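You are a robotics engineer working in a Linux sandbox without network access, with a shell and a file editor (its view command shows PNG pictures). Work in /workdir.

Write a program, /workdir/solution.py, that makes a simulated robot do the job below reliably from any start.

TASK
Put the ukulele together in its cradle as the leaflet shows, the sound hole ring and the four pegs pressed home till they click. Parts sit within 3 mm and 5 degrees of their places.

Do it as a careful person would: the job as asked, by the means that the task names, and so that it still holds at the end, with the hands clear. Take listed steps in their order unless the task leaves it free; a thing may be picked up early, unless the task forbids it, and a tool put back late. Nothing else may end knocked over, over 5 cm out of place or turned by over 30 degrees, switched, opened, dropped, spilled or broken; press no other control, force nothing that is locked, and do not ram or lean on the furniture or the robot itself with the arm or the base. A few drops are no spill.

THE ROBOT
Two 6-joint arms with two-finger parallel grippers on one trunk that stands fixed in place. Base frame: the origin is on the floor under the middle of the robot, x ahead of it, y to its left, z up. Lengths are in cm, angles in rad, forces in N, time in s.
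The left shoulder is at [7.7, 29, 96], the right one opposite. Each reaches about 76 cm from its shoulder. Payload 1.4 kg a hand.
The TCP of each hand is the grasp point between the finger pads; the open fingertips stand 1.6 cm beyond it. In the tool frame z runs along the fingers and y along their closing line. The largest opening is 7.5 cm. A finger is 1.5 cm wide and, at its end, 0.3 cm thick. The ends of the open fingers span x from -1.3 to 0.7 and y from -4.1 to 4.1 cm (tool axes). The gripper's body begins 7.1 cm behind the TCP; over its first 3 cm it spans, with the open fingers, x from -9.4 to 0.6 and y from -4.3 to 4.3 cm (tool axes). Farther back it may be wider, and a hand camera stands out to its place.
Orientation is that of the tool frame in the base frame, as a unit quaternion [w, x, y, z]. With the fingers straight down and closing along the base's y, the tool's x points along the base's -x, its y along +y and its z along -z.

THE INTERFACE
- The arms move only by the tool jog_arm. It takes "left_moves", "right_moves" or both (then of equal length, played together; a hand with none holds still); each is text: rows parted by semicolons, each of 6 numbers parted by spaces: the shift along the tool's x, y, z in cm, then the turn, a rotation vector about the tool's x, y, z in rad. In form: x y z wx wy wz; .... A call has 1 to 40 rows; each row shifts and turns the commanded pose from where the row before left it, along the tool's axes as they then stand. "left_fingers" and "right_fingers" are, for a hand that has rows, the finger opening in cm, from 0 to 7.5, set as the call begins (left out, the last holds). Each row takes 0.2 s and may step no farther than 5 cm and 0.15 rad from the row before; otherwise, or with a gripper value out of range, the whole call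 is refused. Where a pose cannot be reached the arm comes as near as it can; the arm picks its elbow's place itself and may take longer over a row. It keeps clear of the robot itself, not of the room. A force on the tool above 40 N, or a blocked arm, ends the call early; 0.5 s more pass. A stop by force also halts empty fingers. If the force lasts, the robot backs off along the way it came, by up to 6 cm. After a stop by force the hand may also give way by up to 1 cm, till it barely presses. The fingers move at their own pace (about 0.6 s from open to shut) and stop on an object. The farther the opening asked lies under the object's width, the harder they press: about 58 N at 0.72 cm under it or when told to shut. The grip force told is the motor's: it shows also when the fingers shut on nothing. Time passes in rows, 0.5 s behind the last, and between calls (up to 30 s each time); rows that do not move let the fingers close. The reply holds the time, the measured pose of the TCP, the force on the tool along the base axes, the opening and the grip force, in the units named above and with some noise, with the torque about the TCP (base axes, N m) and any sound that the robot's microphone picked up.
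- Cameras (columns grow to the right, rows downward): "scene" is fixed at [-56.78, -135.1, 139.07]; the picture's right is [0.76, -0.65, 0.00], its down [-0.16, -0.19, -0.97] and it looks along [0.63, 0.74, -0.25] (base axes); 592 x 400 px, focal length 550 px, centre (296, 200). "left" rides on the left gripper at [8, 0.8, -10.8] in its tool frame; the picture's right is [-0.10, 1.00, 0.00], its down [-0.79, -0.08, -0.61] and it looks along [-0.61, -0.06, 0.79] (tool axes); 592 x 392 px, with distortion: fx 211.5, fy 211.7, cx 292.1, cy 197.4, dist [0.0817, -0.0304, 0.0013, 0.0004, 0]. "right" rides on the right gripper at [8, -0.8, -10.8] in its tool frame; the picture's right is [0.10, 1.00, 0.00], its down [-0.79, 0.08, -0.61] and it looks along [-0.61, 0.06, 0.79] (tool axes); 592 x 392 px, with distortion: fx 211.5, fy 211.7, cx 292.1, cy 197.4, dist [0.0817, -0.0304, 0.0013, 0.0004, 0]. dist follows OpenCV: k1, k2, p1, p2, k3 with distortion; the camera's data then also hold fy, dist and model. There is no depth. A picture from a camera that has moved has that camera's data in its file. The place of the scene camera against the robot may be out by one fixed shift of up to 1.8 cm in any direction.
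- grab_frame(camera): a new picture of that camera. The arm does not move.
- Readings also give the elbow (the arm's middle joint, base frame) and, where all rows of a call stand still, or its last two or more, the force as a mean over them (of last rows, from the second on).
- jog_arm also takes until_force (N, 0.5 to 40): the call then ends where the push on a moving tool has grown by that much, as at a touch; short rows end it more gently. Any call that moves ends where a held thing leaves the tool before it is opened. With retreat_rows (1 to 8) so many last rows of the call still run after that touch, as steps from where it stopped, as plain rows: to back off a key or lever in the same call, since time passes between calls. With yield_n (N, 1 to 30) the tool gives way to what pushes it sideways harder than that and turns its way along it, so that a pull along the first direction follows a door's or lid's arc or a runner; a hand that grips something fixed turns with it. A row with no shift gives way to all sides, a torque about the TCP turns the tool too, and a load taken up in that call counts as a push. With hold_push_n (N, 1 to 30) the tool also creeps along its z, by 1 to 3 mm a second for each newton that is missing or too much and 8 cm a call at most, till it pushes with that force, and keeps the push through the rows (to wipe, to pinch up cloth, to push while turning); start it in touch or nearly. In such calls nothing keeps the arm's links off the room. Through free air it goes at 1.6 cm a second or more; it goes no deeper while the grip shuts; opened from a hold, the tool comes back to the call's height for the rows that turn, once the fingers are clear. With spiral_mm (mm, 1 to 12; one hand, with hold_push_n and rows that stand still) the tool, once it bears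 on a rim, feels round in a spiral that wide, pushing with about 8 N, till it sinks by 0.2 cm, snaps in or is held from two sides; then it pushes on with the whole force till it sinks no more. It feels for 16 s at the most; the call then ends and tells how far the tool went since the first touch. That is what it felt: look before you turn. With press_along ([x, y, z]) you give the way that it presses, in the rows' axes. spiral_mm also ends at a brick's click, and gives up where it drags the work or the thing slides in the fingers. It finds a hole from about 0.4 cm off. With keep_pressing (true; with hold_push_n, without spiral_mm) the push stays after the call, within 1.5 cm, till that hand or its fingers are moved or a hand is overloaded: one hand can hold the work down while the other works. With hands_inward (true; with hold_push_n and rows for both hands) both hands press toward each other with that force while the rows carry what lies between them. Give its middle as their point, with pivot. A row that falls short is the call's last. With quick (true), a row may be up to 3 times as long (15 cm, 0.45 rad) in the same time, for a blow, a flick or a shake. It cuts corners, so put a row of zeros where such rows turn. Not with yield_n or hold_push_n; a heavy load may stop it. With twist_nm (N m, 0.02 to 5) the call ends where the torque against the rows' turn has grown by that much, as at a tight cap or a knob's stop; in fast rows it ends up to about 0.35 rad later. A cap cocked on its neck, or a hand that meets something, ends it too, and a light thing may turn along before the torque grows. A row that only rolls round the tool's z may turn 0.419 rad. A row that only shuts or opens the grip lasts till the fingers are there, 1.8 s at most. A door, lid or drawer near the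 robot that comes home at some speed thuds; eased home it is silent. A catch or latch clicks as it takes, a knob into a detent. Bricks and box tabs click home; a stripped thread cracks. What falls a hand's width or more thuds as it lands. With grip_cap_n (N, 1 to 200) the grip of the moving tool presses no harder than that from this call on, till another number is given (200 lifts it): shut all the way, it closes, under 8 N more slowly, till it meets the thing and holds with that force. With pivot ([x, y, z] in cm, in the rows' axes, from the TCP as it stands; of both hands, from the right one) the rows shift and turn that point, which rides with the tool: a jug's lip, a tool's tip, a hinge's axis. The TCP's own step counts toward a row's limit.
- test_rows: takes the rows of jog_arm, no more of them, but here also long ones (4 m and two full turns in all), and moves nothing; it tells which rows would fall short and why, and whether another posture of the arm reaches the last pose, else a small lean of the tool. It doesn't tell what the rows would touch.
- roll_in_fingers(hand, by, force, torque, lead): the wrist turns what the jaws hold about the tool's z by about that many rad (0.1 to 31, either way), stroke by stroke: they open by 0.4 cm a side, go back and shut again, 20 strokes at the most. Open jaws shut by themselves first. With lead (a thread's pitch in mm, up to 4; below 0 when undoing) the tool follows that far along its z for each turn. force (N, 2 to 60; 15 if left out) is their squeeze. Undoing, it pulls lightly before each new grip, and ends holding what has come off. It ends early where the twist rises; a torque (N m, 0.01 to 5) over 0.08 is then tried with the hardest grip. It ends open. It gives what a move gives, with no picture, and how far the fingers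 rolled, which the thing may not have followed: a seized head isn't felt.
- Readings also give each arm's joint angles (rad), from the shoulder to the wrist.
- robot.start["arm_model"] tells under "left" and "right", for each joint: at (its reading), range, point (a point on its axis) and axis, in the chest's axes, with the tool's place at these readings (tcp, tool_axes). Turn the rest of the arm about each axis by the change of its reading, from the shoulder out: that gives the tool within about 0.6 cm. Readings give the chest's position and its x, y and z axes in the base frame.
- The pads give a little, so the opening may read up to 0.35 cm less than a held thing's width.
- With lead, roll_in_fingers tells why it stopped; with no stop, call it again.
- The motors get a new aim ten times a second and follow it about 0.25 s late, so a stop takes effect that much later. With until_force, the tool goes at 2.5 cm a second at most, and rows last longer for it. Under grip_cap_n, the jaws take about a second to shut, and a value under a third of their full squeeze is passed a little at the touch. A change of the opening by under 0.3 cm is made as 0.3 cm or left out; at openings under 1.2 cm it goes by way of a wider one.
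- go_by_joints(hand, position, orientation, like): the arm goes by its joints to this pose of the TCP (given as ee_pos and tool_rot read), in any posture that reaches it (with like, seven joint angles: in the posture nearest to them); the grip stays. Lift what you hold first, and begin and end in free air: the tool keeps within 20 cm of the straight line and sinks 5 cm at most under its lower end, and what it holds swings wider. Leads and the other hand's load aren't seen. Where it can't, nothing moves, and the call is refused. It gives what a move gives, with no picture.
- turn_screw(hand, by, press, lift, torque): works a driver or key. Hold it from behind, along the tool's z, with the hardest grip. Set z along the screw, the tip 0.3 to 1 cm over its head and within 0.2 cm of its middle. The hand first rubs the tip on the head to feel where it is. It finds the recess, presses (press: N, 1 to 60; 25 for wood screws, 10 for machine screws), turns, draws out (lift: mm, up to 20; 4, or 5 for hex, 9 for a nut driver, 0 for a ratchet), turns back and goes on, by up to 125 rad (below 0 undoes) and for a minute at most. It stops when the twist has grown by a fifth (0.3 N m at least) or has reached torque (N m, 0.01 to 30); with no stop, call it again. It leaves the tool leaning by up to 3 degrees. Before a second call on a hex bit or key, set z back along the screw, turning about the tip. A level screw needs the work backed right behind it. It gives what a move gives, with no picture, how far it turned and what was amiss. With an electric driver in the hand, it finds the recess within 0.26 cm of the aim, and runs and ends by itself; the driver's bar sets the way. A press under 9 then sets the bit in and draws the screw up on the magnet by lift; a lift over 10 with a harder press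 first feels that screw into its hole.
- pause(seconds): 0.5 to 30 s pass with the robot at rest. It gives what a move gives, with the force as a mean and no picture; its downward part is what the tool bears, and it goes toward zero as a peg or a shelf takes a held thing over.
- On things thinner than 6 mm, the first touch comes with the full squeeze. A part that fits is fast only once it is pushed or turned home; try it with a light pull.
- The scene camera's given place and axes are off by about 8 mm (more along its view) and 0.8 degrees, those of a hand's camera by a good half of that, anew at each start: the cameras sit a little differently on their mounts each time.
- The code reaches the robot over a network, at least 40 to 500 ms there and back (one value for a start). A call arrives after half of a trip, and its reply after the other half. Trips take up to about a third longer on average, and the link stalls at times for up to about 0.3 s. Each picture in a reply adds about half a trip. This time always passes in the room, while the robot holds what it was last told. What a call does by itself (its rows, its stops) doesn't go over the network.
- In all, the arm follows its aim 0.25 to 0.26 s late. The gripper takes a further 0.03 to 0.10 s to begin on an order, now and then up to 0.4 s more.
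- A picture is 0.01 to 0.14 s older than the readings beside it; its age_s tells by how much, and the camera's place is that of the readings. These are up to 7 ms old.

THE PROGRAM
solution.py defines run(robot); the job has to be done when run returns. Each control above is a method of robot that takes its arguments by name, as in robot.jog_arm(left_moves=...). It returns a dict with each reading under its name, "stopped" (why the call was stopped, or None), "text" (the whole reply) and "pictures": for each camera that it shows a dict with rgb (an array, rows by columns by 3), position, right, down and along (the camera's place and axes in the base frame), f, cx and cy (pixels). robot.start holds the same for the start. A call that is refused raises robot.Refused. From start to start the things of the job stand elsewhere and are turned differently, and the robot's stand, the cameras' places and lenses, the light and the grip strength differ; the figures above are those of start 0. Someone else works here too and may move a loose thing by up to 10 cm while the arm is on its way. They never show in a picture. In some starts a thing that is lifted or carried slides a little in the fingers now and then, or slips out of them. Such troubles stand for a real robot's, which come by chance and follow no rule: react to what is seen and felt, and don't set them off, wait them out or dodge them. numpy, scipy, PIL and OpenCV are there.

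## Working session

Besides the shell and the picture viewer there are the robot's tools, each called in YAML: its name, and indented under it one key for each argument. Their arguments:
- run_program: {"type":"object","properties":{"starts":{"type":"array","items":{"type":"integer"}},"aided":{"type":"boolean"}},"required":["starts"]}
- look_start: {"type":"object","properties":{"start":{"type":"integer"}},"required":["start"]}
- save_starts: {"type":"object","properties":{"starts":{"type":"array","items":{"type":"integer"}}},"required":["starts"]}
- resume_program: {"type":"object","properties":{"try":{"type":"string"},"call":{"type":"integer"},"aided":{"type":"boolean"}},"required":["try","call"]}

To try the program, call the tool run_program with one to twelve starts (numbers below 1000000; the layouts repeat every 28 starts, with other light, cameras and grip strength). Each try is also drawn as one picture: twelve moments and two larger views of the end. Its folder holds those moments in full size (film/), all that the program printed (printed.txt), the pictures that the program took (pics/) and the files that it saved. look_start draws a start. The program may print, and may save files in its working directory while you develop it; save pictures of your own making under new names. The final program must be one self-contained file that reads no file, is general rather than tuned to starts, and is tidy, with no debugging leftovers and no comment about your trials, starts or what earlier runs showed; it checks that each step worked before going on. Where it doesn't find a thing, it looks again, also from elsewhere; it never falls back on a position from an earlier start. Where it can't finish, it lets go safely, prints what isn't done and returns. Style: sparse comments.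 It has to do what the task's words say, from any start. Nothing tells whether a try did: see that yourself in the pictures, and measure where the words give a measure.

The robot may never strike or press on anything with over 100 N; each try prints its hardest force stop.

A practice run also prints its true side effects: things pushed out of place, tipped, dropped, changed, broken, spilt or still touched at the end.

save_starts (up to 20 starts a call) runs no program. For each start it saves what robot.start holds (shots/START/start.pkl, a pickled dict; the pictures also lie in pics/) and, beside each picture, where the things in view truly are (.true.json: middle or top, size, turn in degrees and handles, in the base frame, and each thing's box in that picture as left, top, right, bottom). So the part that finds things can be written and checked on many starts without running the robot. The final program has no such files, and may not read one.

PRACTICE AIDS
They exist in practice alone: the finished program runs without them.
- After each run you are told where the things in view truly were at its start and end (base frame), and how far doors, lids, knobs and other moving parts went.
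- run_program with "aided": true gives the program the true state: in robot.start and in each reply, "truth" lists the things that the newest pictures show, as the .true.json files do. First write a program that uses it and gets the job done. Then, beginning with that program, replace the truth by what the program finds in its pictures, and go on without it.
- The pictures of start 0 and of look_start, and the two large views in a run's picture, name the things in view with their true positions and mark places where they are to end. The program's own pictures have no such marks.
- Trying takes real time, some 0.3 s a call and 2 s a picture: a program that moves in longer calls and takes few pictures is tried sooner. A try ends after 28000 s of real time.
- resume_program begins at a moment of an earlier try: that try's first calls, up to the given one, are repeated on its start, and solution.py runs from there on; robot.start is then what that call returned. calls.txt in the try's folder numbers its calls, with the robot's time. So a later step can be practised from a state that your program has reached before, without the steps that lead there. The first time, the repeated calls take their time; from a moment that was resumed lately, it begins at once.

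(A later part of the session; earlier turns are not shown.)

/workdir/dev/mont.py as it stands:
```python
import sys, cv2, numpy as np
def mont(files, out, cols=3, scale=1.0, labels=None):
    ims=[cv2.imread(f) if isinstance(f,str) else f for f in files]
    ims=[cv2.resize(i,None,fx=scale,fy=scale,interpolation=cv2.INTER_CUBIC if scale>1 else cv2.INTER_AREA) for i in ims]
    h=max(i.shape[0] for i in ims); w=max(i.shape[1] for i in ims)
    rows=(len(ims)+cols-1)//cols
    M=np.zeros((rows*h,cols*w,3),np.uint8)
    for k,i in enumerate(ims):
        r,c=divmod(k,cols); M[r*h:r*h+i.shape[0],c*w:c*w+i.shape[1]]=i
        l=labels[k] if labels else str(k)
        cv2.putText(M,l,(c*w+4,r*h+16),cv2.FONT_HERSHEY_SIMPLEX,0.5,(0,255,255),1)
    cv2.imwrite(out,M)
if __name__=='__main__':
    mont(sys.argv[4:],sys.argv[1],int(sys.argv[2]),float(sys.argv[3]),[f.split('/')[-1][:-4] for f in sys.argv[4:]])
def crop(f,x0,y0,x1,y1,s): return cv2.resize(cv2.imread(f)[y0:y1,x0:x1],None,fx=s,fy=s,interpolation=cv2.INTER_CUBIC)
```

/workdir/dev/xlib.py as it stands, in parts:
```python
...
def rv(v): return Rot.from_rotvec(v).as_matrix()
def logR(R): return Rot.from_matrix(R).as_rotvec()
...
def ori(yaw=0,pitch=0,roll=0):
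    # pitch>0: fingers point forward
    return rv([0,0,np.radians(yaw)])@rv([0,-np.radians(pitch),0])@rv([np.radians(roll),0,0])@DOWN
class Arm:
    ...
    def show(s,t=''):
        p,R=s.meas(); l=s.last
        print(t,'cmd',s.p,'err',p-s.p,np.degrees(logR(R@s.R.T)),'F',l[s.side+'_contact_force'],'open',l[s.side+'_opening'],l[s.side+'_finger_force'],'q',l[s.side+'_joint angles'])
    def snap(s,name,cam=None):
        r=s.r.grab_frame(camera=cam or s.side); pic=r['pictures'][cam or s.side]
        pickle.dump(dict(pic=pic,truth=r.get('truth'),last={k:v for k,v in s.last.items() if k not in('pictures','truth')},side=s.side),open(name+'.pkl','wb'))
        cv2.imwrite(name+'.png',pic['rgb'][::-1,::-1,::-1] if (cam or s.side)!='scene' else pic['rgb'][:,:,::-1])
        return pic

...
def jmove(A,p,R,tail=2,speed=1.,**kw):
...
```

View /workdir/dev/m.png

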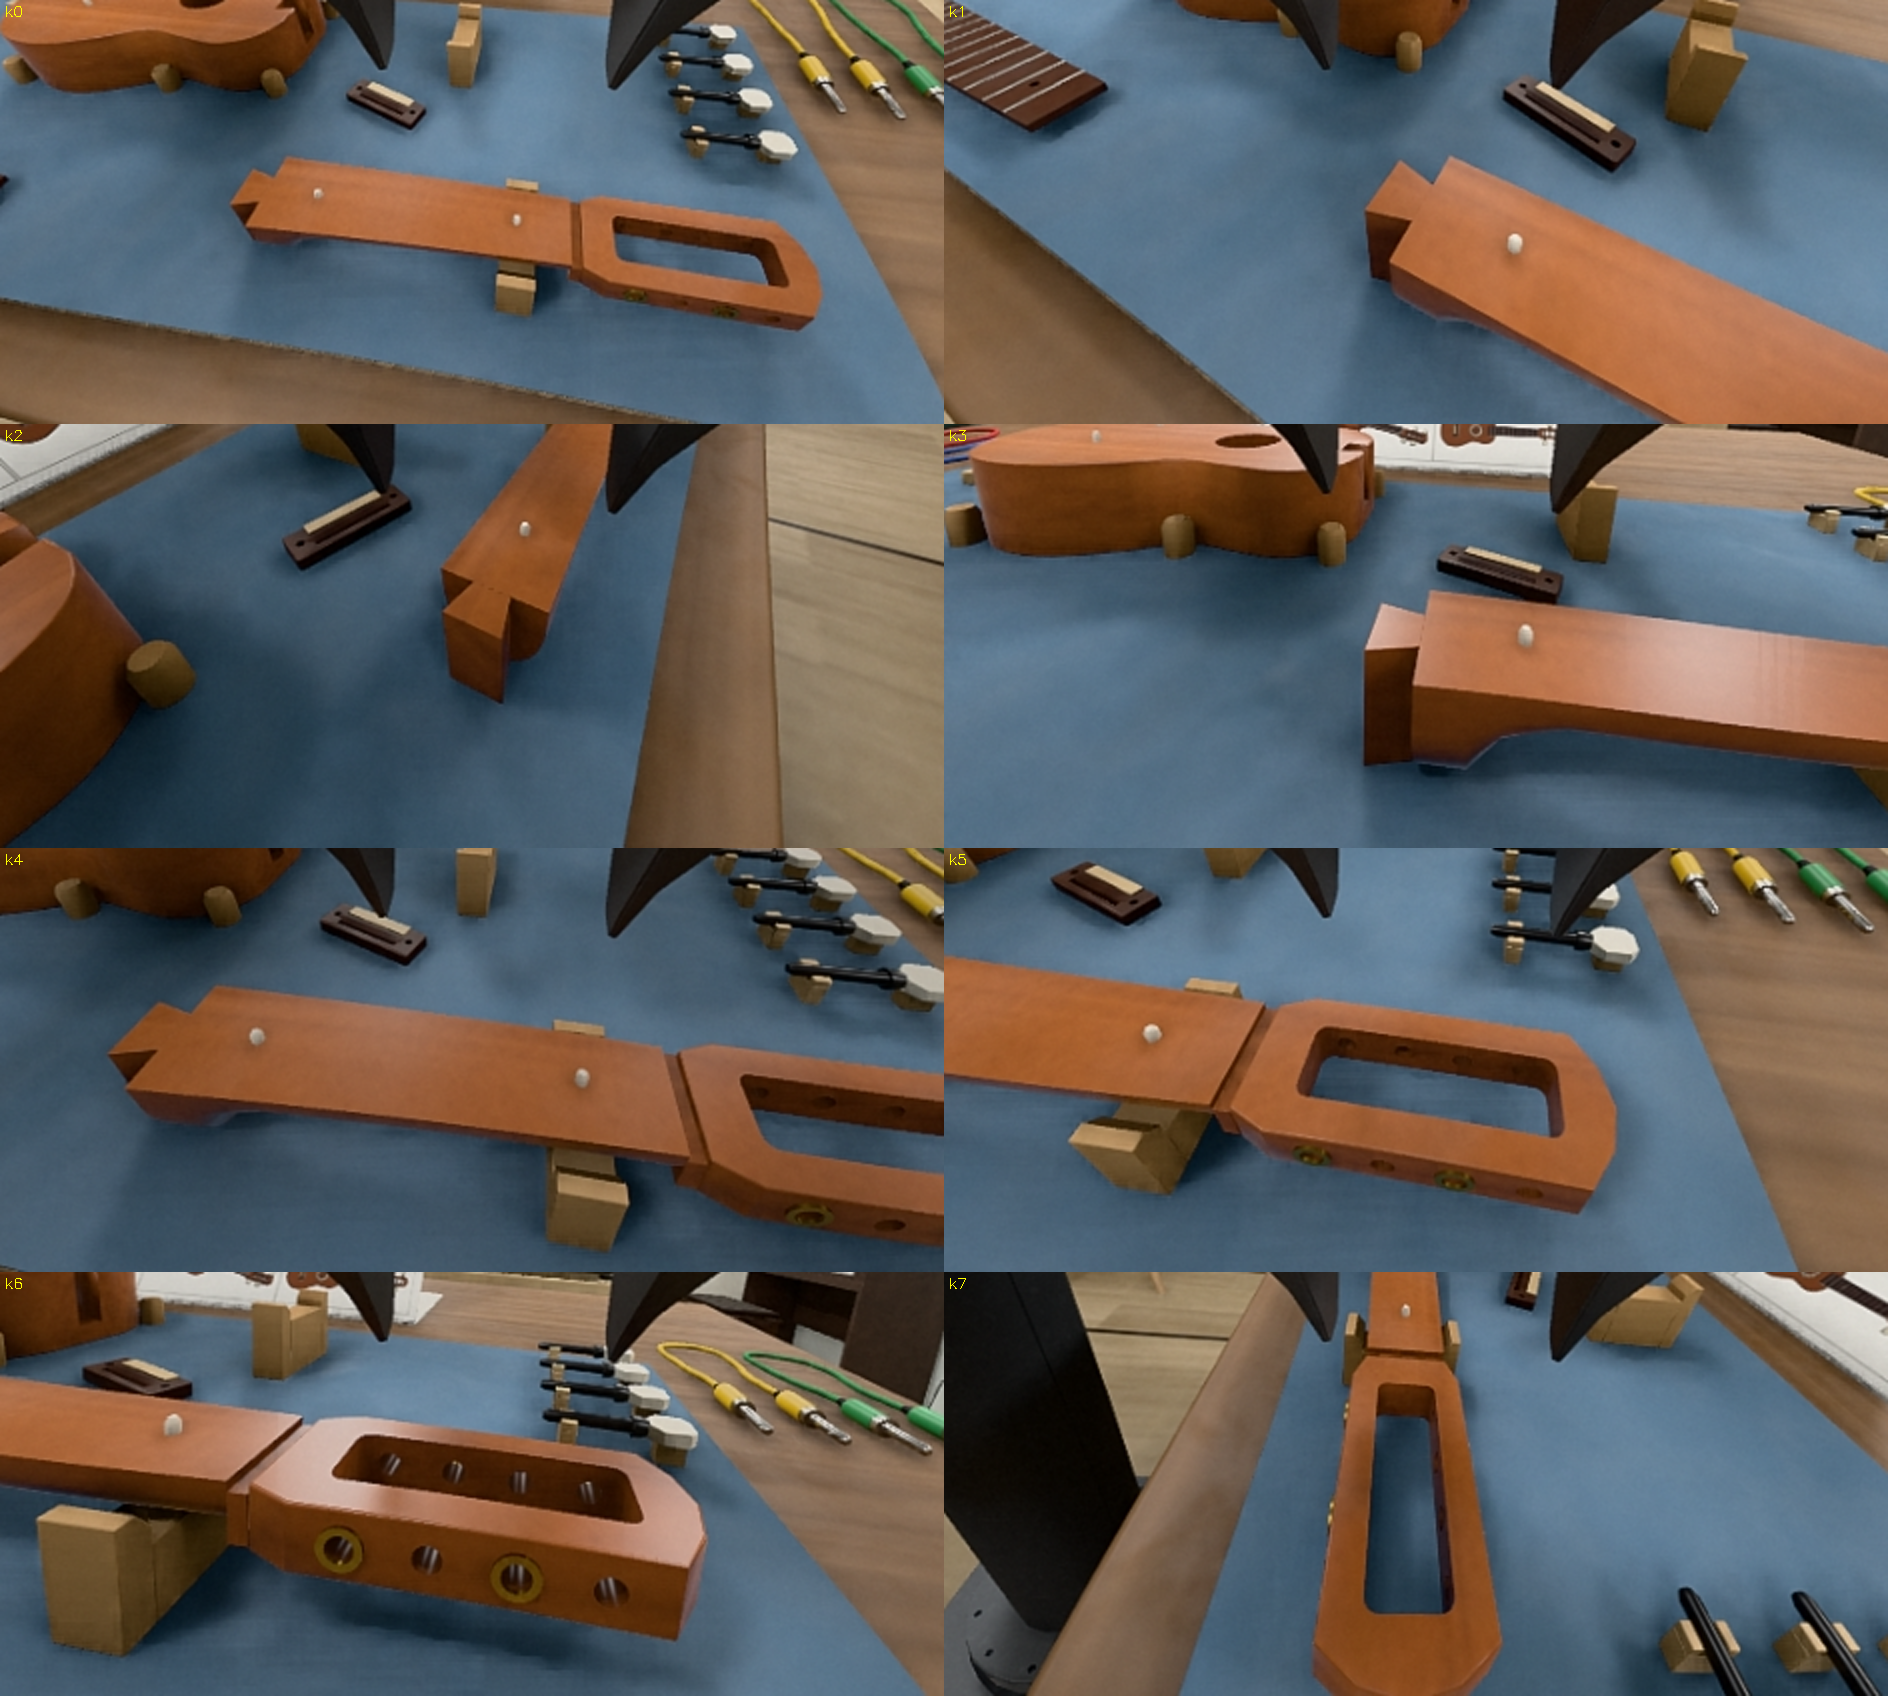

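View /workdir/dev/m2.png

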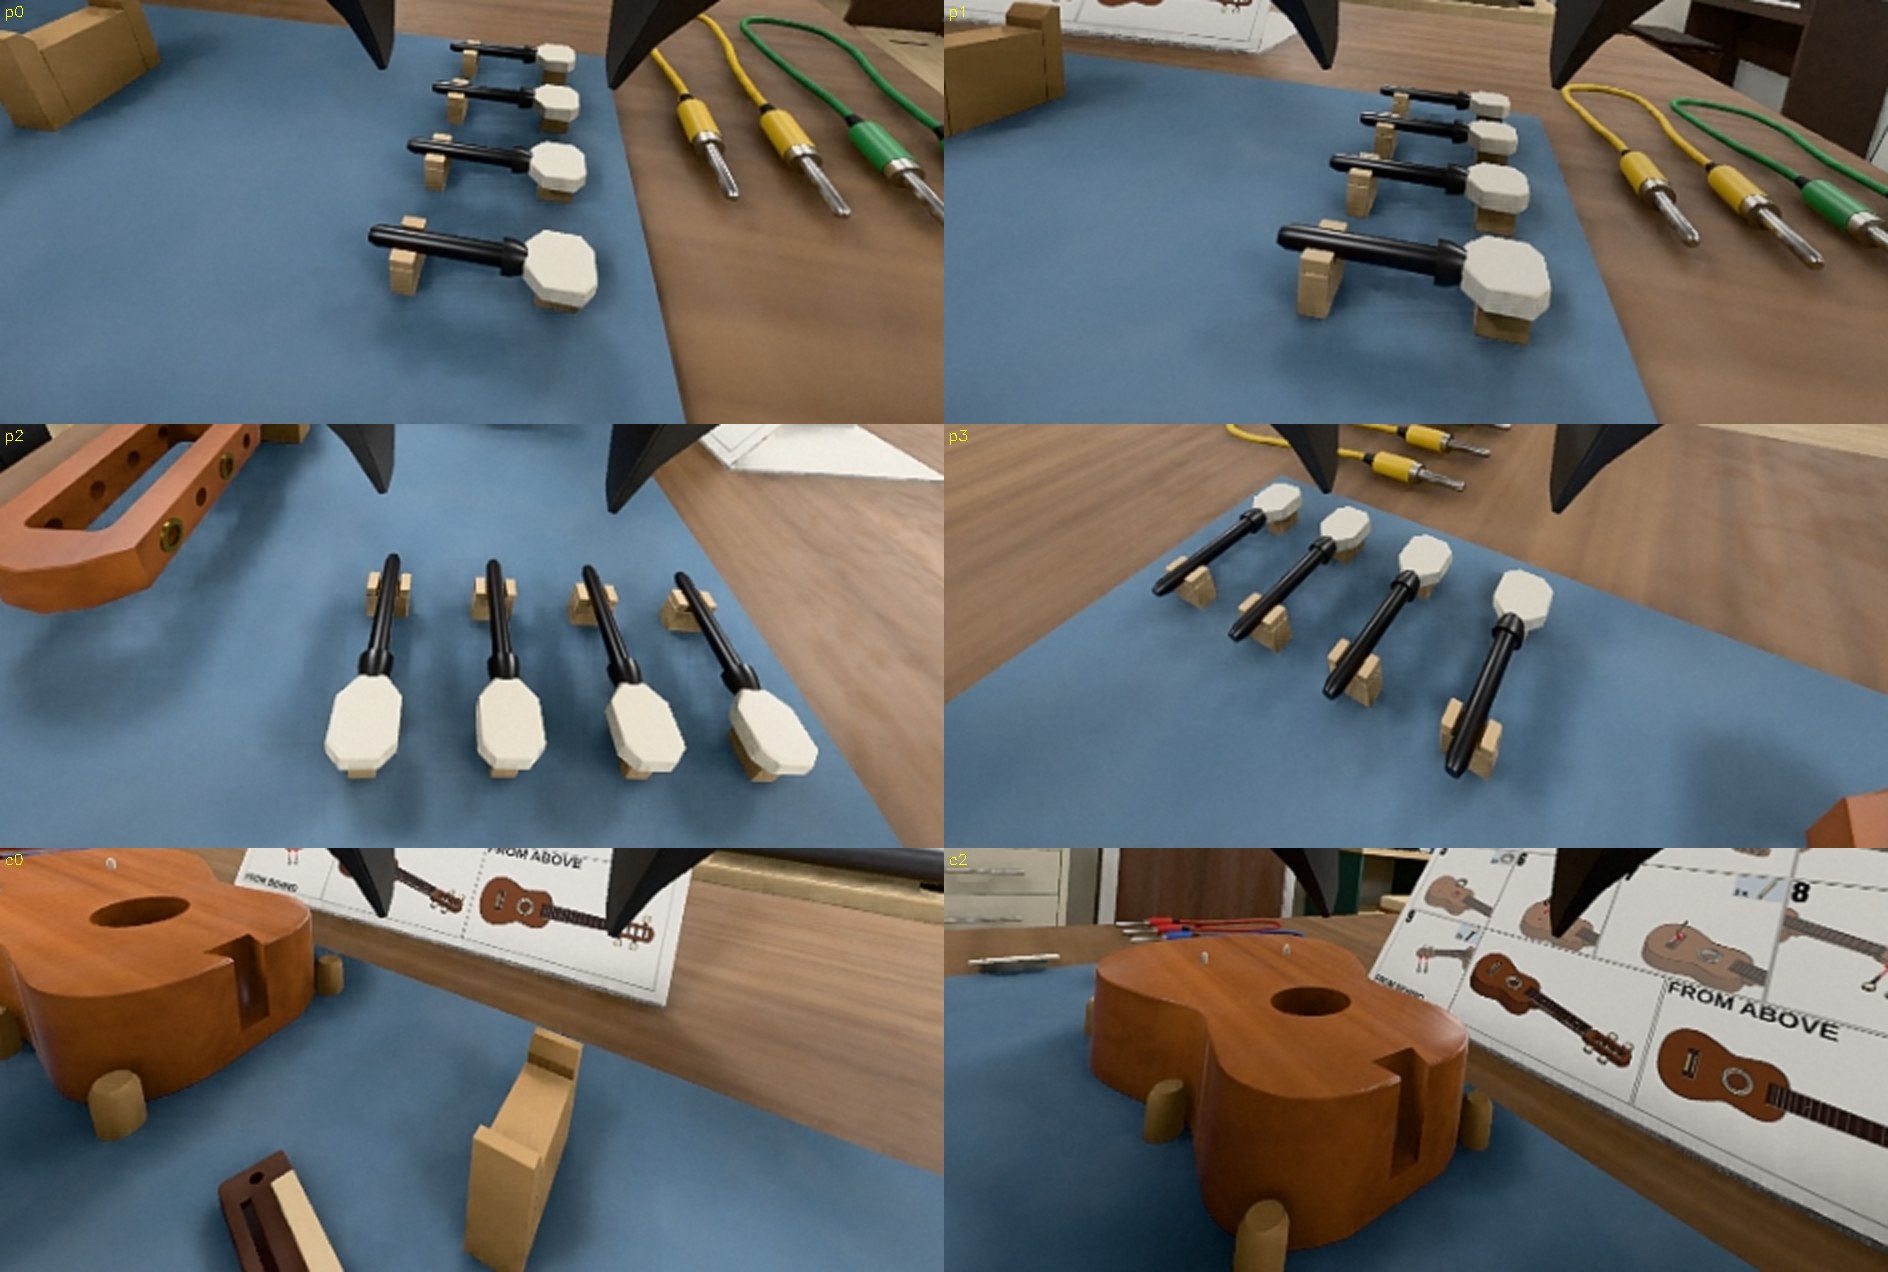

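```bash
cd /workdir; cat > dev/ba.py <<'E'
import sys; sys.path.insert(0,'/workdir/dev')
from xlib import *
import glob,os
from scipy.optimize import least_squares
from scipy.sparse import lil_matrix
def load(run):
    V={}
    for f in sorted(glob.glob(run+'/*.pkl')):
        n=os.path.basename(f)[:-4]
        if n=='ba': continue
        d=pickle.load(open(f,'rb')); p=d['pic']
        R=np.array([p['right'],p['down'],p['along']]).T; u,_,vt=np.linalg.svd(R)
        V[n]=dict(rgb=p['rgb'],R0=u@vt,t0=np.array(p['position']),last=d['last'],side=d['side'])
    return V
K=np.array([[211.5,0,292.1],[0,211.7,197.4],[0,0,1]]); D=np.array([0.0817,-0.0304,0.0013,0.0004,0])
def norm(px): return cv2.undistortPointsIter(np.array(px,float).reshape(-1,1,2),K,D,None,None,(3,40,1e-9)).reshape(-1,2)
def tri(Rs,ts,xs):
    A=np.zeros((3,3));b=np.zeros(3)
    for R,t,x in zip(Rs,ts,xs):
        d=R@[x[0],x[1],1]; d/=np.linalg.norm(d); M=np.eye(3)-np.outer(d,d); A+=M; b+=M@t
    return np.linalg.solve(A+1e-9*np.eye(3),b)
if __name__=='__main__':
    run=sys.argv[1]; V=load(run); N=list(V)
    st=np.array([v['rgb'].astype(float).mean(2) for v in V.values()]); gm=(np.percentile(st,85,axis=0)<95).astype(np.uint8); gm[:150]=0
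    gm=cv2.morphologyEx(gm,cv2.MORPH_CLOSE,np.ones((15,15),np.uint8)); gm[300:,150:450]=1; gm=cv2.dilate(gm,np.ones((13,13),np.uint8))
    sift=cv2.SIFT_create(contrastThreshold=0.012,enable_precise_upscale=True); F={}
    for n in N:
        k,d=sift.detectAndCompute(cv2.cvtColor(V[n]['rgb'],cv2.COLOR_RGB2GRAY),(1-gm)*255); F[n]=(norm([a.pt for a in k]),np.sqrt(d/d.sum(1,keepdims=True)))
    bf=cv2.BFMatcher(); M=[]
    for i,a in enumerate(N):
        for j,b in enumerate(N[:i]):
            m=[x for x,y in bf.knnMatch(F[a][1],F[b][1],k=2) if x.distance<0.72*y.distance]
            if len(m)<12: continue
            xa=F[a][0][[x.queryIdx for x in m]]; xb=F[b][0][[x.trainIdx for x in m]]
            E,inl=cv2.findEssentialMat(xa,xb,np.eye(3),cv2.RANSAC,0.999,0.8/211)
            if inl is None or inl.sum()<12: continue
            M+=[(i,j,*p,*q) for p,q,o in zip(xa,xb,inl.ravel()) if o]
    M=np.array(M); I=M[:,0].astype(int);J=M[:,1].astype(int); xa=np.c_[M[:,2:4],np.ones(len(M))]; xb=np.c_[M[:,4:6],np.ones(len(M))]
    print(len(M),np.bincount(np.r_[I,J]))
    R0=np.array([V[n]['R0'] for n in N]); t0=np.array([V[n]['t0'] for n in N])
    def poses(x): x=x.reshape(-1,6); return R0@rv(x[:,:3]),t0+x[:,3:]
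    def res(x,s):
        R,t=poses(x); a=np.einsum('nij,nj->ni',R[I],xa); b=np.einsum('nij,nj->ni',R[J],xb); T=t[I]-t[J]
        e=np.einsum('ni,ni->n',a,np.cross(T,b)); la=np.einsum('nji,nj->ni',R[I],np.cross(T,b)); lb=np.einsum('nji,nj->ni',R[J],np.cross(T,a))
        r=211*e/np.sqrt((la[:,:2]**2).sum(1)+(lb[:,:2]**2).sum(1)+1e-12)
        r=np.sign(r)*np.sqrt(np.log1p((r/s)**2))*s/0.3
        x=x.reshape(-1,6); return np.r_[r,(x[:,:3]/0.06).ravel(),(x[:,3:]/0.8).ravel()]
    x=np.zeros(6*len(N))
    for s in(8,3,1,0.4): x=least_squares(res,x,args=(s,),max_nfev=25).x
    print('med',np.median(np.abs(res(x,50)[:len(M)]))*0.3)
    R,t=poses(x)
    for i,n in enumerate(N): V[n]['R']=R[i];V[n]['t']=t[i]; print(n,np.degrees(logR(R[i]@R0[i].T)),t[i]-t0[i])
    pickle.dump(V,open(run+'/ba.pkl','wb'))
E
time python3 dev/ba.py runs/008_start181; python3 dev/ba.py runs/009_start27
```

```text
1384 [223 121 160 220  29  42 287 129 183 122  33  29  33 231 201 256 228  15   0 226]
med 0.17263561521001186
b0 [-2.14 -2.06 -0.97] [-0.06 -0.43 -0.46]
b1 [-2.18 -1.38 -0.46] [ 0.11 -0.48 -0.72]
b2 [-1.98 -1.76 -0.64] [-0.03 -0.34 -0.62]
b3 [-1.81 -2.28 -0.67] [-0.05 -0.19 -0.67]
b4 [-2.07 -4.63 -0.65] [-0.69  0.22 -1.87]
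b5 [-3.86  5.45 -3.25] [1.81 0.96 0.75]
b6 [-1.11 -2.95 -0.73] [-0.17  0.05 -0.49]
f0 [-1.66 -2.91 -0.15] [-0.15 -0.1  -0.52]
f1 [-0.51 -3.05 -1.24] [-0.06  0.08 -0.05]
f2 [-2.26 -2.66 -1.05] [-0.24  0.25  0.13]
g0 [-0.24  0.85  1.4 ] [ 0.61 -0.4  -0.03]
g1 [-2.83  3.37 -1.88] [ 2.42 -0.65  2.97]
g2 [-2.89 -0.13 -0.84] [-0.04  0.64  0.78]
l0 [-1.   -1.66 -2.07] [-0.31 -0.39 -0.28]
l2 [-1.13 -1.19 -1.91] [-0.21 -0.18 -0.4 ]
l3 [-0.95 -1.62 -1.93] [-0.35 -0.2  -0.27]
n0 [-0.92 -2.89 -1.  ] [-0.24  0.05 -0.3 ]
n1 [-0.36  3.99 -0.94] [-2.09  1.03  1.95]
n2 [0. 0. 0.] [0. 0. 0.]
r0 [-0.58 -2.73 -1.35] [-0.26  0.1   0.11]
1505 [170 257 237 202  90  24 265 204 187 209  26 411 329  12  24 363]
med 0.16619334152857745
c0 [-0.45  1.54  4.27] [ 0.77 -1.23  0.7 ]
c1 [-0.83 -1.52  1.89] [ 0.34  0.76 -0.43]
c2 [-1.   -1.34  1.81] [-0.04  0.16 -0.5 ]
k0 [-0.16 -0.74  2.21] [ 0.84  0.9  -0.14]
k1 [1.18 2.35 4.32] [ 0.86 -1.59  1.46]
k2 [ 7.82  3.07 23.14] [ 4.93  0.35 -1.43]
k3 [-0.31  0.33  2.09] [-0.04  0.58  0.22]
k4 [-0.42 -0.7   2.33] [ 0.18  0.6  -0.07]
k5 [-1.4  -1.14  2.42] [0.15 0.48 0.03]
k6 [-2.67 -1.05  2.17] [-0.07  0.18  0.98]
k7 [ 0.71 -5.92  1.04] [-1.95 -0.49 -1.07]
p0 [-2.29 -1.07  2.57] [-0.19  0.31 -0.05]
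p1 [-3.29 -0.97  2.31] [-0.35  0.13  0.52]
p2 [ 0.32 -6.05  1.  ] [-0.67 -1.13 -1.35]
p3 [ 6.11 -0.34 25.51] [-4.93 -0.35  1.43]
p4 [-2.08 -0.98  2.24] [ 0.18  0.33 -0.31]
real	0m7.726s
user	0m12.927s
sys	0m0.220s
```

```bash
cd /workdir; cat > dev/pts.py <<'E'
import sys; sys.path.insert(0,'/workdir/dev')
from ba import *
V={**load('runs/008_start181'),**load('runs/009_start27')}
for n,v in V.items(): v['off']=np.array([48,23,74.9]) if v['side']=='left' else np.array([58,13,74.9])
def px(n,x,y):
    if V[n]['side']=='left': u,v=(x%947+.5)/1.6-.5,(y%627+.5)/1.6-.5
    else: u,v=(x%944+.5)/2-.5+60,(y%424+.5)/2-.5+180
    return 591-u,391-v
O='''
T1 k0 252 170 k1 1400 161 k2 443 609 k3 1381 604 k4 162 1003
T2 k0 231 205 k1 1366 209 k2 503 636 k3 1365 650 k4 108 1054
T3 k0 276 177 k1 1434 183 k2 476 581 k3 1426 615 k4 191 1012
T4 k0 258 204 k1 1412 219 k2 511 597 k3 1419 646 k4 157 1050
S1 k0 287 157 k1 1449 156 k2 442 568 k3 1431 591 k4 216 986
S2 k0 246 226 k1 1390 262 k2 548 615 k3 1413 686 k4 126 1087
Tb k2 502 702 k3 1365 765
npin1 k0 318 192 k1 1515 241 k2 525 526 k3 1525 630 k4 257 1034
npin2 k0 517 218 k4 582 1074 k5 1152 1031 k6 172 1420 k7 1406 1307
G1f k4 664 1049 k5 1266 1003 k6 301 1416
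G1n k4 690 1159 k5 1211 1103 k6 226 1482
G2f k4 678 1052 k5 1280 1006 k6 316 1419
G2n k4 708 1163 k5 1231 1107 k6 247 1486
Hn k0 810 314 k5 1594 1187 k6 688 1568 k7 1313 1640
Hnb k5 1577 1213 k6 678 1640 k0 799 330
Hf k0 789 223 k5 1572 1034 k6 641 1449 k7 1502 1642
Htipn k5 1616 1150 k6 706 1525 k0 822 290
Htipf k5 1615 1106 k6 700 1495 k0 819 262
Hshn k5 1259 1130 k6 270 1512 k4 738 1189
Hshf k5 1318 998 k6 360 1416 k4 714 1046
h1 k6 339 1550 k5 1311 1155 k4 810 1216 k0 634 296
h2 k6 427 1559 k5 1382 1166 k4 891 1225
h3 k6 517 1578 k5 1454 1180 k0 724 311
h4 k6 611 1591 k5 1529 1192
Wfn k6 362 1434 k7 1427 1384 k5 1325 1025
Wnn k6 328 1476 k7 1380 1384 k5 1294 1096
Wne k6 645 1525 k7 1363 1614 k5 1562 1138
Wfe k6 622 1466 k7 1453 1614 k5 1556 1061
tip1 p0 370 235 p1 1278 236 p2 393 556 p3 1454 771 k0 682 134 k5 1492 931 k6 543 1415 k4 786 969 k7 1685 1590
tip2 p0 408 146 p1 1330 161 p2 493 561 p3 1328 693 k0 669 94 k5 1493 884 k6 542 1386 k4 752 918 k7 1798 1595
tip3 p0 433 88 p1 1361 119 p2 588 567 p3 1232 636 k0 660 58 k6 540 1363 k4 728 882
tip4 p0 451 48 p1 1380 92 p2 680 574 p3 1156 591 k6 539 1347
btn1 p0 561 262 p1 1508 264 p2 364 716 p3 1524 594 k5 1614 941
btn2 p0 558 160 p1 1499 180 p2 511 719 p3 1426 555
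btn4 p0 556 54 p1 1491 100 p2 775 724 p3 1279 497
col1 p0 503 256 p1 1437 261 p2 376 655 p3 1507 630
bw1 p2 325 738 p0 558 295 p3 1552 590
bw2 p2 401 738 p0 560 231 p3 1501 582
be1 p2 345 761 p0 597 277 p1 1550 282
be2 p2 381 761 p0 594 255 p1 1545 256
bf1 p2 358 675 p0 526 266
pr1 p0 394 292 p1 1299 312 p2 368 615
pr2 p0 414 294 p1 1328 317
prt p0 391 256 p1 1300 258 p2 367 588
pinF b0 392 440 b2 291 1053 b3 1441 1030 b4 398 1536 b6 709 372 n1 456 850 r0 718 1492 f0 1480 1445 n0 1805 310 c2 1286 945
pinN b0 381 522 b1 1050 512 b2 235 1214 b3 1462 1168 b6 764 463 n1 530 851 r0 792 1520 f0 1496 1484 c2 1204 954 k3 1097 432
hole b0 511 470 b1 1276 528 b2 492 1104 b3 1649 1083 b4 420 1629 n1 513 829 c0 140 912 c2 1310 1000 k3 1248 441
Mif b0 598 446 b1 1430 451 b2 634 1058 b3 1776 1046 b4 512 1710 b5 1409 1720 c0 248 936 c2 1424 1047
Min b0 611 474 b1 1445 497 b2 663 1109 b3 1810 1093 b4 472 1742 b5 1456 1724 c0 196 945 c2 1373 1063
Mof b0 617 449 b1 1460 452 b2 669 1063 b3 1808 1048 b4 522 1742 b5 1414 1687 c0 265 948 c2 1428 1064
Mon b0 632 472 b1 1475 484 b2 692 1099 b3 1842 1083 b4 496 1763 b5 1451 1691 c0 233 957 c2 1400 1076
Mbn c0 243 1031 c2 1391 1179
BFL b0 175 440 b3 1114 1026 b6 412 347 n0 1372 322 n1 123 1168 n2 1513 968 r0 412 1545
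BNL f0 1127 1863
BFR p0 603 57 p1 1540 116 p3 1284 476
nutN n0 1438 527 b6 452 519 n1 539 1075 n2 1344 1083
nutF n0 1440 439 b6 457 458 n1 449 1060 n2 1416 1051
nhNL n0 1412 558 n1 550 1115 b6 434 540
nhNR n0 1463 558 n1 551 1076 b6 466 540 n2 1338 1107
nhFL n0 1422 439 n1 432 1092 b6 445 457
shNL n0 1429 397 n1 383 1076 b3 1112 1144 n2 1462 1031
shNR n0 1457 398 n1 396 1049 b3 1143 1141 n2 1474 1049
shFL n0 1433 333 n1 273 1056 b3 1166 1049 n2 1538 1004
shFR n0 1457 334 n1 289 1035 b3 1195 1046 n2 1553 1016
fWN f0 1213 1788 b4 54 1571
fWF f0 1240 1696 b4 127 1558 n1 925 1233
fNF f0 1590 1677 b4 98 1771 n1 717 901
fNN f0 1615 1740 b4 8 1803
fh1 f0 1350 1726 b4 80 1609 n1 889 1057
fh2 f0 1553 1709 b4 57 1737 n1 764 917
ring r0 492 1730 n1 674 1073 f0 1325 1613 b4 204 1564
dWN b0 504 603 f0 1583 1553 k0 166 72 k3 1178 522 c2 1166 1088 k4 70 887
dUN b0 642 577 f0 1690 1542 b4 397 1862 k0 273 77 k3 1332 529 k1 1410 40 k2 152 660 c0 118 1083 c2 1262 1214
dUF b4 579 1715 c0 331 959 c2 1478 1100
dLN b6 642 578 r0 680 1650 f0 1429 1564 k3 962 511
dLF n0 1604 324 b6 590 360
crTL c0 474 1134 k6 253 1306 k0 447 48
crTR c0 535 1163 k6 280 1307 k0 468 48
crBL c0 466 1251 k6 254 1376 k0 450 86 b1 1707 500
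crFR c0 582 1043 k0 481 5 k6 327 1291
pkTL k6 38 1525 k4 558 1190 k0 497 285 k5 1069 1141
pkTR k6 116 1528 k4 627 1200 k0 535 290 k5 1136 1150
pkBL k6 52 1643 k4 550 1243 k0 496 311 k5 1116 1186
pkBR k6 123 1655 k4 611 1251 k0 531 317 k5 1169 1194
pkI k6 125 1513 k4 628 1183 k5 1143 1130
pkFL k4 555 1020 k0 507 180 k5 1192 979
'''
obs=[];names=[]
for l in O.strip().split('\n'):
    w=l.split(); names.append(w[0])
    for i in range(1,len(w),3): obs.append((len(names)-1,w[i],norm([px(w[i],float(w[i+1]),float(w[i+2]))])[0]))
N=sorted({o[1] for o in obs}); nan=np.nan
kn={'BFL':(9.5,26,0),'BNL':(-22.5,26,0),'BFR':(9.5,-54,0),'nutN':(-5.3,20.5,1.9),'nutF':(-1.7,20.5,1.9),'ring':(-10.3,18.2,1.1),'hole':(0,nan,nan),
'fWN':(-20.3,22.5,1.3),'fWF':(-15.7,22.5,1.3),'fNF':(nan,1.5,1.3),'fNN':(nan,1.5,1.3),'fh1':(-18,nan,1.3),'fh2':(-18,nan,1.3),'npin1':(-16.5,nan,4.6),'npin2':(-16.5,nan,4.6),'T1':(nan,-16.45,nan),'T2':(nan,-16.45,nan),'Htipn':(nan,-47.95,nan),'Tb':(nan,nan,0),'Hn':(-18.8,nan,nan),'Hf':(-14.2,nan,nan),
'pinF':(nan,nan,6.1),'pinN':(nan,nan,6.1),'Mof':(nan,-12,nan),'Mon':(nan,-12,nan),'crBL':(nan,nan,0),'pkBL':(nan,nan,0),'pkBR':(nan,nan,0),'pr1':(nan,nan,0)}
for i in range(4): kn['tip%d'%(i+1)]=(-6.7+4.2*i,-44.4,1.6)
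R0=np.array([V[n]['R0'] for n in N]);t0=np.array([V[n]['t0']-V[n]['off'] for n in N])
I=np.array([o[0] for o in obs]);J=np.array([N.index(o[1]) for o in obs]);X=np.array([o[2] for o in obs])
P0=np.array([tri(R0[J[I==i]],t0[J[I==i]],X[I==i]) for i in range(len(names))]); KN=np.array([kn.get(n,(nan,)*3) for n in names]); km=~np.isnan(KN); P0[km]=KN[km]
def un(x): c=x[:6*len(N)].reshape(-1,6); return c,R0@rv(c[:,:3]),t0+c[:,3:],P0+x[6*len(N):].reshape(-1,3)
def res(x):
    c,R,t,P=un(x); q=np.einsum('nji,nj->ni',R[J],P[I]-t[J])
    return np.r_[((q[:,:2]/q[:,2:]-X)*211).ravel(),(c[:,:3]/0.08).ravel(),(c[:,3:]/1.5).ravel(),(P-KN)[km]/0.04,(P-P0).ravel()/10]
x=least_squares(res,np.zeros(6*len(N)+P0.size),loss='soft_l1',max_nfev=60).x
c,R,t,P=un(x); e=np.linalg.norm(res(x)[:2*len(obs)].reshape(-1,2),axis=1); print('median',np.median(e))
print(' | '.join('%s %.2f %.2f %.2f (%.1f)'%(n,*p,e[I==i].max()) for i,(n,p) in enumerate(zip(names,P))))
for j,n in enumerate(N):
    v=V[n]; s=v['side']; pm=np.array(v['last'][s+'_ee_pos'])-v['off']; dR=R[j]@R0[j].T
    print(n,np.degrees(logR(dR)),'tcp err',t[j]+dR@(pm-t0[j])-pm); v['R']=R[j]; v['t']=t[j]
pickle.dump({n:V[n] for n in N},open('dev/views.pkl','wb'))
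E
python3 dev/pts.py
```

```text
median 0.5806780368995795
T1 -15.36 -16.45 4.17 (1.2) | T2 -17.67 -16.45 4.26 (0.3) | T3 -15.75 -18.04 4.26 (0.9) | T4 -17.32 -17.98 4.28 (1.3) | S1 -14.33 -18.03 4.21 (0.7) | S2 -18.69 -17.99 4.16 (0.8) | Tb -17.66 -16.46 -0.00 (0.2) | npin1 -16.51 -21.21 4.60 (0.6) | npin2 -16.50 -32.88 4.58 (1.1) | G1f -14.75 -35.93 4.22 (0.6) | G1n -18.27 -35.89 4.09 (0.8) | G2f -14.74 -36.44 4.15 (0.5) | G2n -18.24 -36.44 4.00 (1.0) | Hn -18.72 -47.00 4.12 (2.1) | Hnb -18.70 -47.06 2.29 (0.5) | Hf -14.21 -47.10 4.35 (4.8) | Htipn -17.52 -47.86 4.28 (2.8) | Htipf -16.49 -48.02 4.45 (2.1) | Hshn -18.58 -37.29 3.61 (2.3) | Hshf -14.30 -37.77 4.23 (0.8) | h1 -18.86 -39.17 3.20 (1.1) | h2 -18.82 -41.30 3.28 (0.6) | h3 -18.77 -43.41 3.12 (0.4) | h4 -18.73 -45.52 3.20 (0.0) | Wfn -15.54 -38.37 4.33 (2.9) | Wnn -17.65 -38.27 4.15 (1.2) | Wne -17.55 -46.43 4.08 (0.7) | Wfe -15.27 -46.43 4.22 (1.6) | tip1 -6.70 -44.44 1.60 (0.8) | tip2 -2.50 -44.42 1.60 (1.0) | tip3 1.70 -44.41 1.60 (0.6) | tip4 5.89 -44.40 1.59 (0.8) | btn1 -6.63 -50.74 1.90 (1.6) | btn2 -2.43 -50.72 1.86 (1.2) | btn4 5.77 -50.63 1.95 (0.5) | col1 -6.63 -48.92 1.68 (2.1) | bw1 -7.53 -51.22 1.86 (9.0) | bw2 -5.55 -51.03 1.52 (5.2) | be1 -6.91 -51.80 1.89 (0.8) | be2 -6.03 -51.80 1.88 (2.2) | bf1 -7.04 -49.66 2.01 (0.6) | pr1 -7.41 -45.50 0.01 (5.3) | pr2 -7.42 -46.24 0.11 (0.8) | prt -7.42 -45.45 1.66 (6.7) | pinF 2.92 5.16 6.11 (1.4) | pinN -2.69 5.14 6.09 (6.8) | hole -0.04 -3.60 5.52 (37.6) | Mif 1.18 -10.49 5.60 (7.3) | Min -1.00 -10.57 5.46 (6.4) | Mof 0.96 -11.98 5.45 (7.8) | Mon -0.71 -12.00 5.48 (5.4) | Mbn -0.94 -12.56 1.75 (0.0) | BFL 9.49 26.04 -0.00 (0.9) | BNL -22.52 26.00 0.00 (0.6) | BFR 9.50 -54.00 0.00 (1.0) | nutN -5.25 20.45 1.92 (2.9) | nutF -1.69 20.50 1.90 (1.3) | nhNL -5.80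 21.32 1.14 (0.1) | nhNR -5.73 19.68 1.27 (1.6) | nhFL -1.16 21.39 1.05 (0.6) | shNL 1.39 21.20 1.11 (2.8) | shNR 1.34 19.78 1.16 (1.2) | shFL 6.78 21.22 1.08 (2.3) | shFR 7.04 19.86 0.96 (2.7) | fWN -20.26 22.49 1.31 (2.5) | fWF -15.67 22.49 1.25 (1.0) | fNF -16.21 1.47 1.28 (4.4) | fNN -19.79 1.50 1.31 (0.5) | fh1 -18.01 16.06 1.33 (1.0) | fh2 -18.01 4.37 1.32 (1.3) | ring -10.34 18.24 1.08 (1.6) | dWN -6.11 -2.16 1.79 (1.3) | dUN -5.49 -11.35 1.84 (1.5) | dUF 5.54 -11.76 2.40 (0.4) | dLN -6.75 10.70 1.84 (1.4) | dLF 6.99 10.80 2.20 (0.3) | crTL -2.93 -26.04 4.76 (0.9) | crTR -3.04 -27.98 4.96 (0.6) | crBL -2.97 -26.14 0.00 (1.4) | crFR 2.67 -28.08 5.08 (0.7) | pkTL -19.46 -32.08 3.26 (1.9) | pkTR -19.40 -34.06 3.40 (1.6) | pkBL -19.55 -32.18 0.00 (0.5) | pkBR -19.50 -34.11 0.02 (1.0) | pkI -19.05 -34.04 3.56 (2.1) | pkFL -13.53 -32.12 3.44 (0.4)
b0 [-2.06 -2.63 -0.79] tcp err [ 0.48 -0.55  0.61]
b1 [ 5.06 49.43 18.73] tcp err [ 4.5   0.65 -5.99]
b2 [-1.24 -2.14 -0.56] tcp err [ 0.66 -0.43  0.43]
b3 [-2.1  -2.72 -0.39] tcp err [ 0.64 -0.2   0.46]
b4 [-2.23 -1.98 -0.24] tcp err [0.34 0.04 0.58]
b5 [-1.12  0.8  -0.07] tcp err [ 0.17 -1.24 -0.67]
b6 [-1.08 -3.11 -0.39] tcp err [0.61 0.07 0.8 ]
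c0 [ 0.62 -5.32  2.31] tcp err [-0.85  0.83  0.89]
c2 [ 0.44 -6.58  2.13] tcp err [-1.38  0.63  1.2 ]
f0 [-2.03 -3.62  0.17] tcp err [ 0.61 -0.13  0.35]
k0 [ 1.82 -4.07  2.83] tcp err [-0.41  1.02  0.81]
k1 [ 2.02 -2.91  2.64] tcp err [-0.75  1.38  0.79]
k2 [ 2.72 -2.24  1.97] tcp err [-0.07  1.61  0.6 ]
k3 [ 1.38 -2.44  2.34] tcp err [-0.87  1.53  1.11]
k4 [ 1.03 -3.81  2.74] tcp err [-0.47  1.27  0.84]
k5 [ 0.16 -4.54  3.28] tcp err [-0.24  0.69  0.73]
k6 [-0.56 -4.82  3.1 ] tcp err [-0.57  0.5   1.33]
k7 [ 0.87 -5.16  3.16] tcp err [-0.37 -0.11  0.64]
n0 [-0.82 -4.26 -0.79] tcp err [0.53 0.07 0.76]
n1 [-1.69 -2.8  -0.13] tcp err [ 0.25 -0.1   0.72]
n2 [ 3.29 -4.69 -1.97] tcp err [0.08 0.12 0.38]
p0 [-0.38 -4.26  3.75] tcp err [-0.33  0.5   0.95]
p1 [-0.96 -4.6   3.56] tcp err [-0.45  0.42  1.25]
p2 [ 1.44 -4.94  2.79] tcp err [-0.45 -0.28  0.42]
p3 [-0.55 -4.3   3.47] tcp err [0.27 0.56 0.44]
r0 [-1.15 -3.78 -1.73] tcp err [0.61 0.07 0.89]
```

```bash
cd /workdir; cat > solution.py <<'E'
import sys; sys.path.insert(0,'/workdir/dev')
from xlib import *
def run(robot):
    L=Arm(robot,'left'); R=Arm(robot,'right')
    jmove(L,[40,20,100],ori(-30,40))
    jmove(R,[38,-25,104],ori(0,60))
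    for i,o in enumerate([7.5,5,2.5,0]):
        jmove(R,R.p,R.R,tail=6,right_fingers=o); R.show(); R.snap('o%d'%i)
    jmove(R,[42,-14,108],ori(90,55),right_fingers=7.5)
    for i,y in enumerate([0,-45,-90,45]):
        if jmove(L,[42-4.4*np.cos(np.radians(y)),8-4.4*np.sin(np.radians(y)),92],ori(y,0)): R.last=L.last; R.snap('v%d'%i)
    jmove(L,[42,12.4,92],ori(-90,0),tail=6,left_fingers=0); R.last=L.last; R.snap('v4')
    jmove(R,[40,-10,99],ori(90,60)); R.snap('v5')
    jmove(L,[37.6,8,92],ori(0,0),left_fingers=0); R.last=L.last; R.snap('v6')
E
```

```text
(no output)
```

run_program:
  starts: [27]

```text
start 27: the program ran to its end; ended at 44 s after 25 calls; force stops 0; side effects: none; picture: runs/010_start27/film.png
truly, at the start (base frame, cm): ukulele neck middle [41.5, -19.2, 77.2], turned -90.0 degrees; ukulele fretboard middle [40.0, 25.0, 76.0], turned -90.0 degrees; ebony string nut middle [54.5, 33.5, 76.2], turned -90.0 degrees; ukulele bridge middle [52.0, -8.2, 75.4], turned 159.0 degrees; sound hole ring middle [47.7, 40.2, 75.1], turned 129.0 degrees; friction peg middle [51.3, -35.0, 76.5], turned 0.0 degrees; friction peg middle [55.5, -35.0, 76.5], turned 0.0 degrees; friction peg middle [59.7, -35.0, 76.5], turned 0.0 degrees; friction peg middle [63.9, -35.0, 76.5], turned 0.0 degrees; ukulele work board middle [51.5, -1.0, 76.9], turned -90.0 degrees; ukulele body middle [58.0, 13.0, 78.0], turned -90.0 degrees; yellow patch plug middle [60.5, -49.4, 74.7], turned -90.0 degrees; yellow patch plug middle [60.5, -45.2, 74.7], turned -90.0 degrees; green patch plug middle [60.5, -53.6, 74.7], turned -90.0 degrees; green patch plug middle [60.5, -57.8, 74.7], turned -90.0 degrees
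truly, at the end (base frame, cm): ukulele neck middle [41.5, -19.2, 77.2], turned -90.0 degrees; ukulele fretboard middle [40.0, 25.0, 76.0], turned -90.0 degrees; ebony string nut middle [54.5, 33.5, 76.2], turned -90.0 degrees; ukulele bridge middle [52.0, -8.2, 75.4], turned 159.0 degrees; sound hole ring middle [47.7, 40.2, 75.1], turned 129.0 degrees; friction peg middle [51.3, -35.0, 76.5], turned 0.0 degrees; friction peg middle [55.5, -35.0, 76.5], turned 0.0 degrees; friction peg middle [59.7, -35.0, 76.5], turned 0.0 degrees; friction peg middle [63.9, -35.0, 76.5], turned 0.0 degrees; ukulele work board middle [51.5, -1.0, 76.9], turned -90.0 degrees; ukulele body middle [58.0, 13.0, 78.0], turned -90.0 degrees
 cmd [ 38. -25. 104.] err [ 0.09 -0.06  0.05] [-0.13  0.1   0.45] F [0.7, -1.1, 0.5] open 7.51 0.0 q [0.241, -0.517, 0.0, 2.286, 0.339, 1.773, 0.115]
 cmd [ 38. -25. 104.] err [ 0.08 -0.08  0.05] [-0.27  0.1   0.24] F [0.3, -1.5, 0.4] open 5.0 0.2 q [0.243, -0.517, 0.0, 2.285, 0.34, 1.778, 0.119]
 cmd [ 38. -25. 104.] err [ 0.08 -0.09  0.05] [-0.31  0.1   0.08] F [1.6, -0.2, 0.2] open 2.52 0.0 q [0.244, -0.517, 0.0, 2.286, 0.34, 1.784, 0.12]
 cmd [ 38. -25. 104.] err [ 0.08 -0.12  0.04] [-0.31  0.1   0.08] F [-0.9, -0.7, 0.4] open 0.0 44.2 q [0.243, -0.517, 0.0, 2.286, 0.34, 1.782, 0.12]
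```

```bash
cd /workdir; R=$(ls -d runs/*_start27 | tail -1); echo $R; python3 - <<E
import sys; sys.path.insert(0,'dev')
from mont import *
R='$R/'
n=['v0','v2','v3','v4','v5','v6']
mont([crop(R+k+'.png',120,130,472,392,1.8) for k in n],'dev/m.png',3,labels=n)
n=['o0','o1','o2','o3']
mont([crop(R+k+'.png',120,0,500,240,2.2) for k in n],'dev/m2.png',2,labels=n)
E
```

```text
runs/010_start27
```

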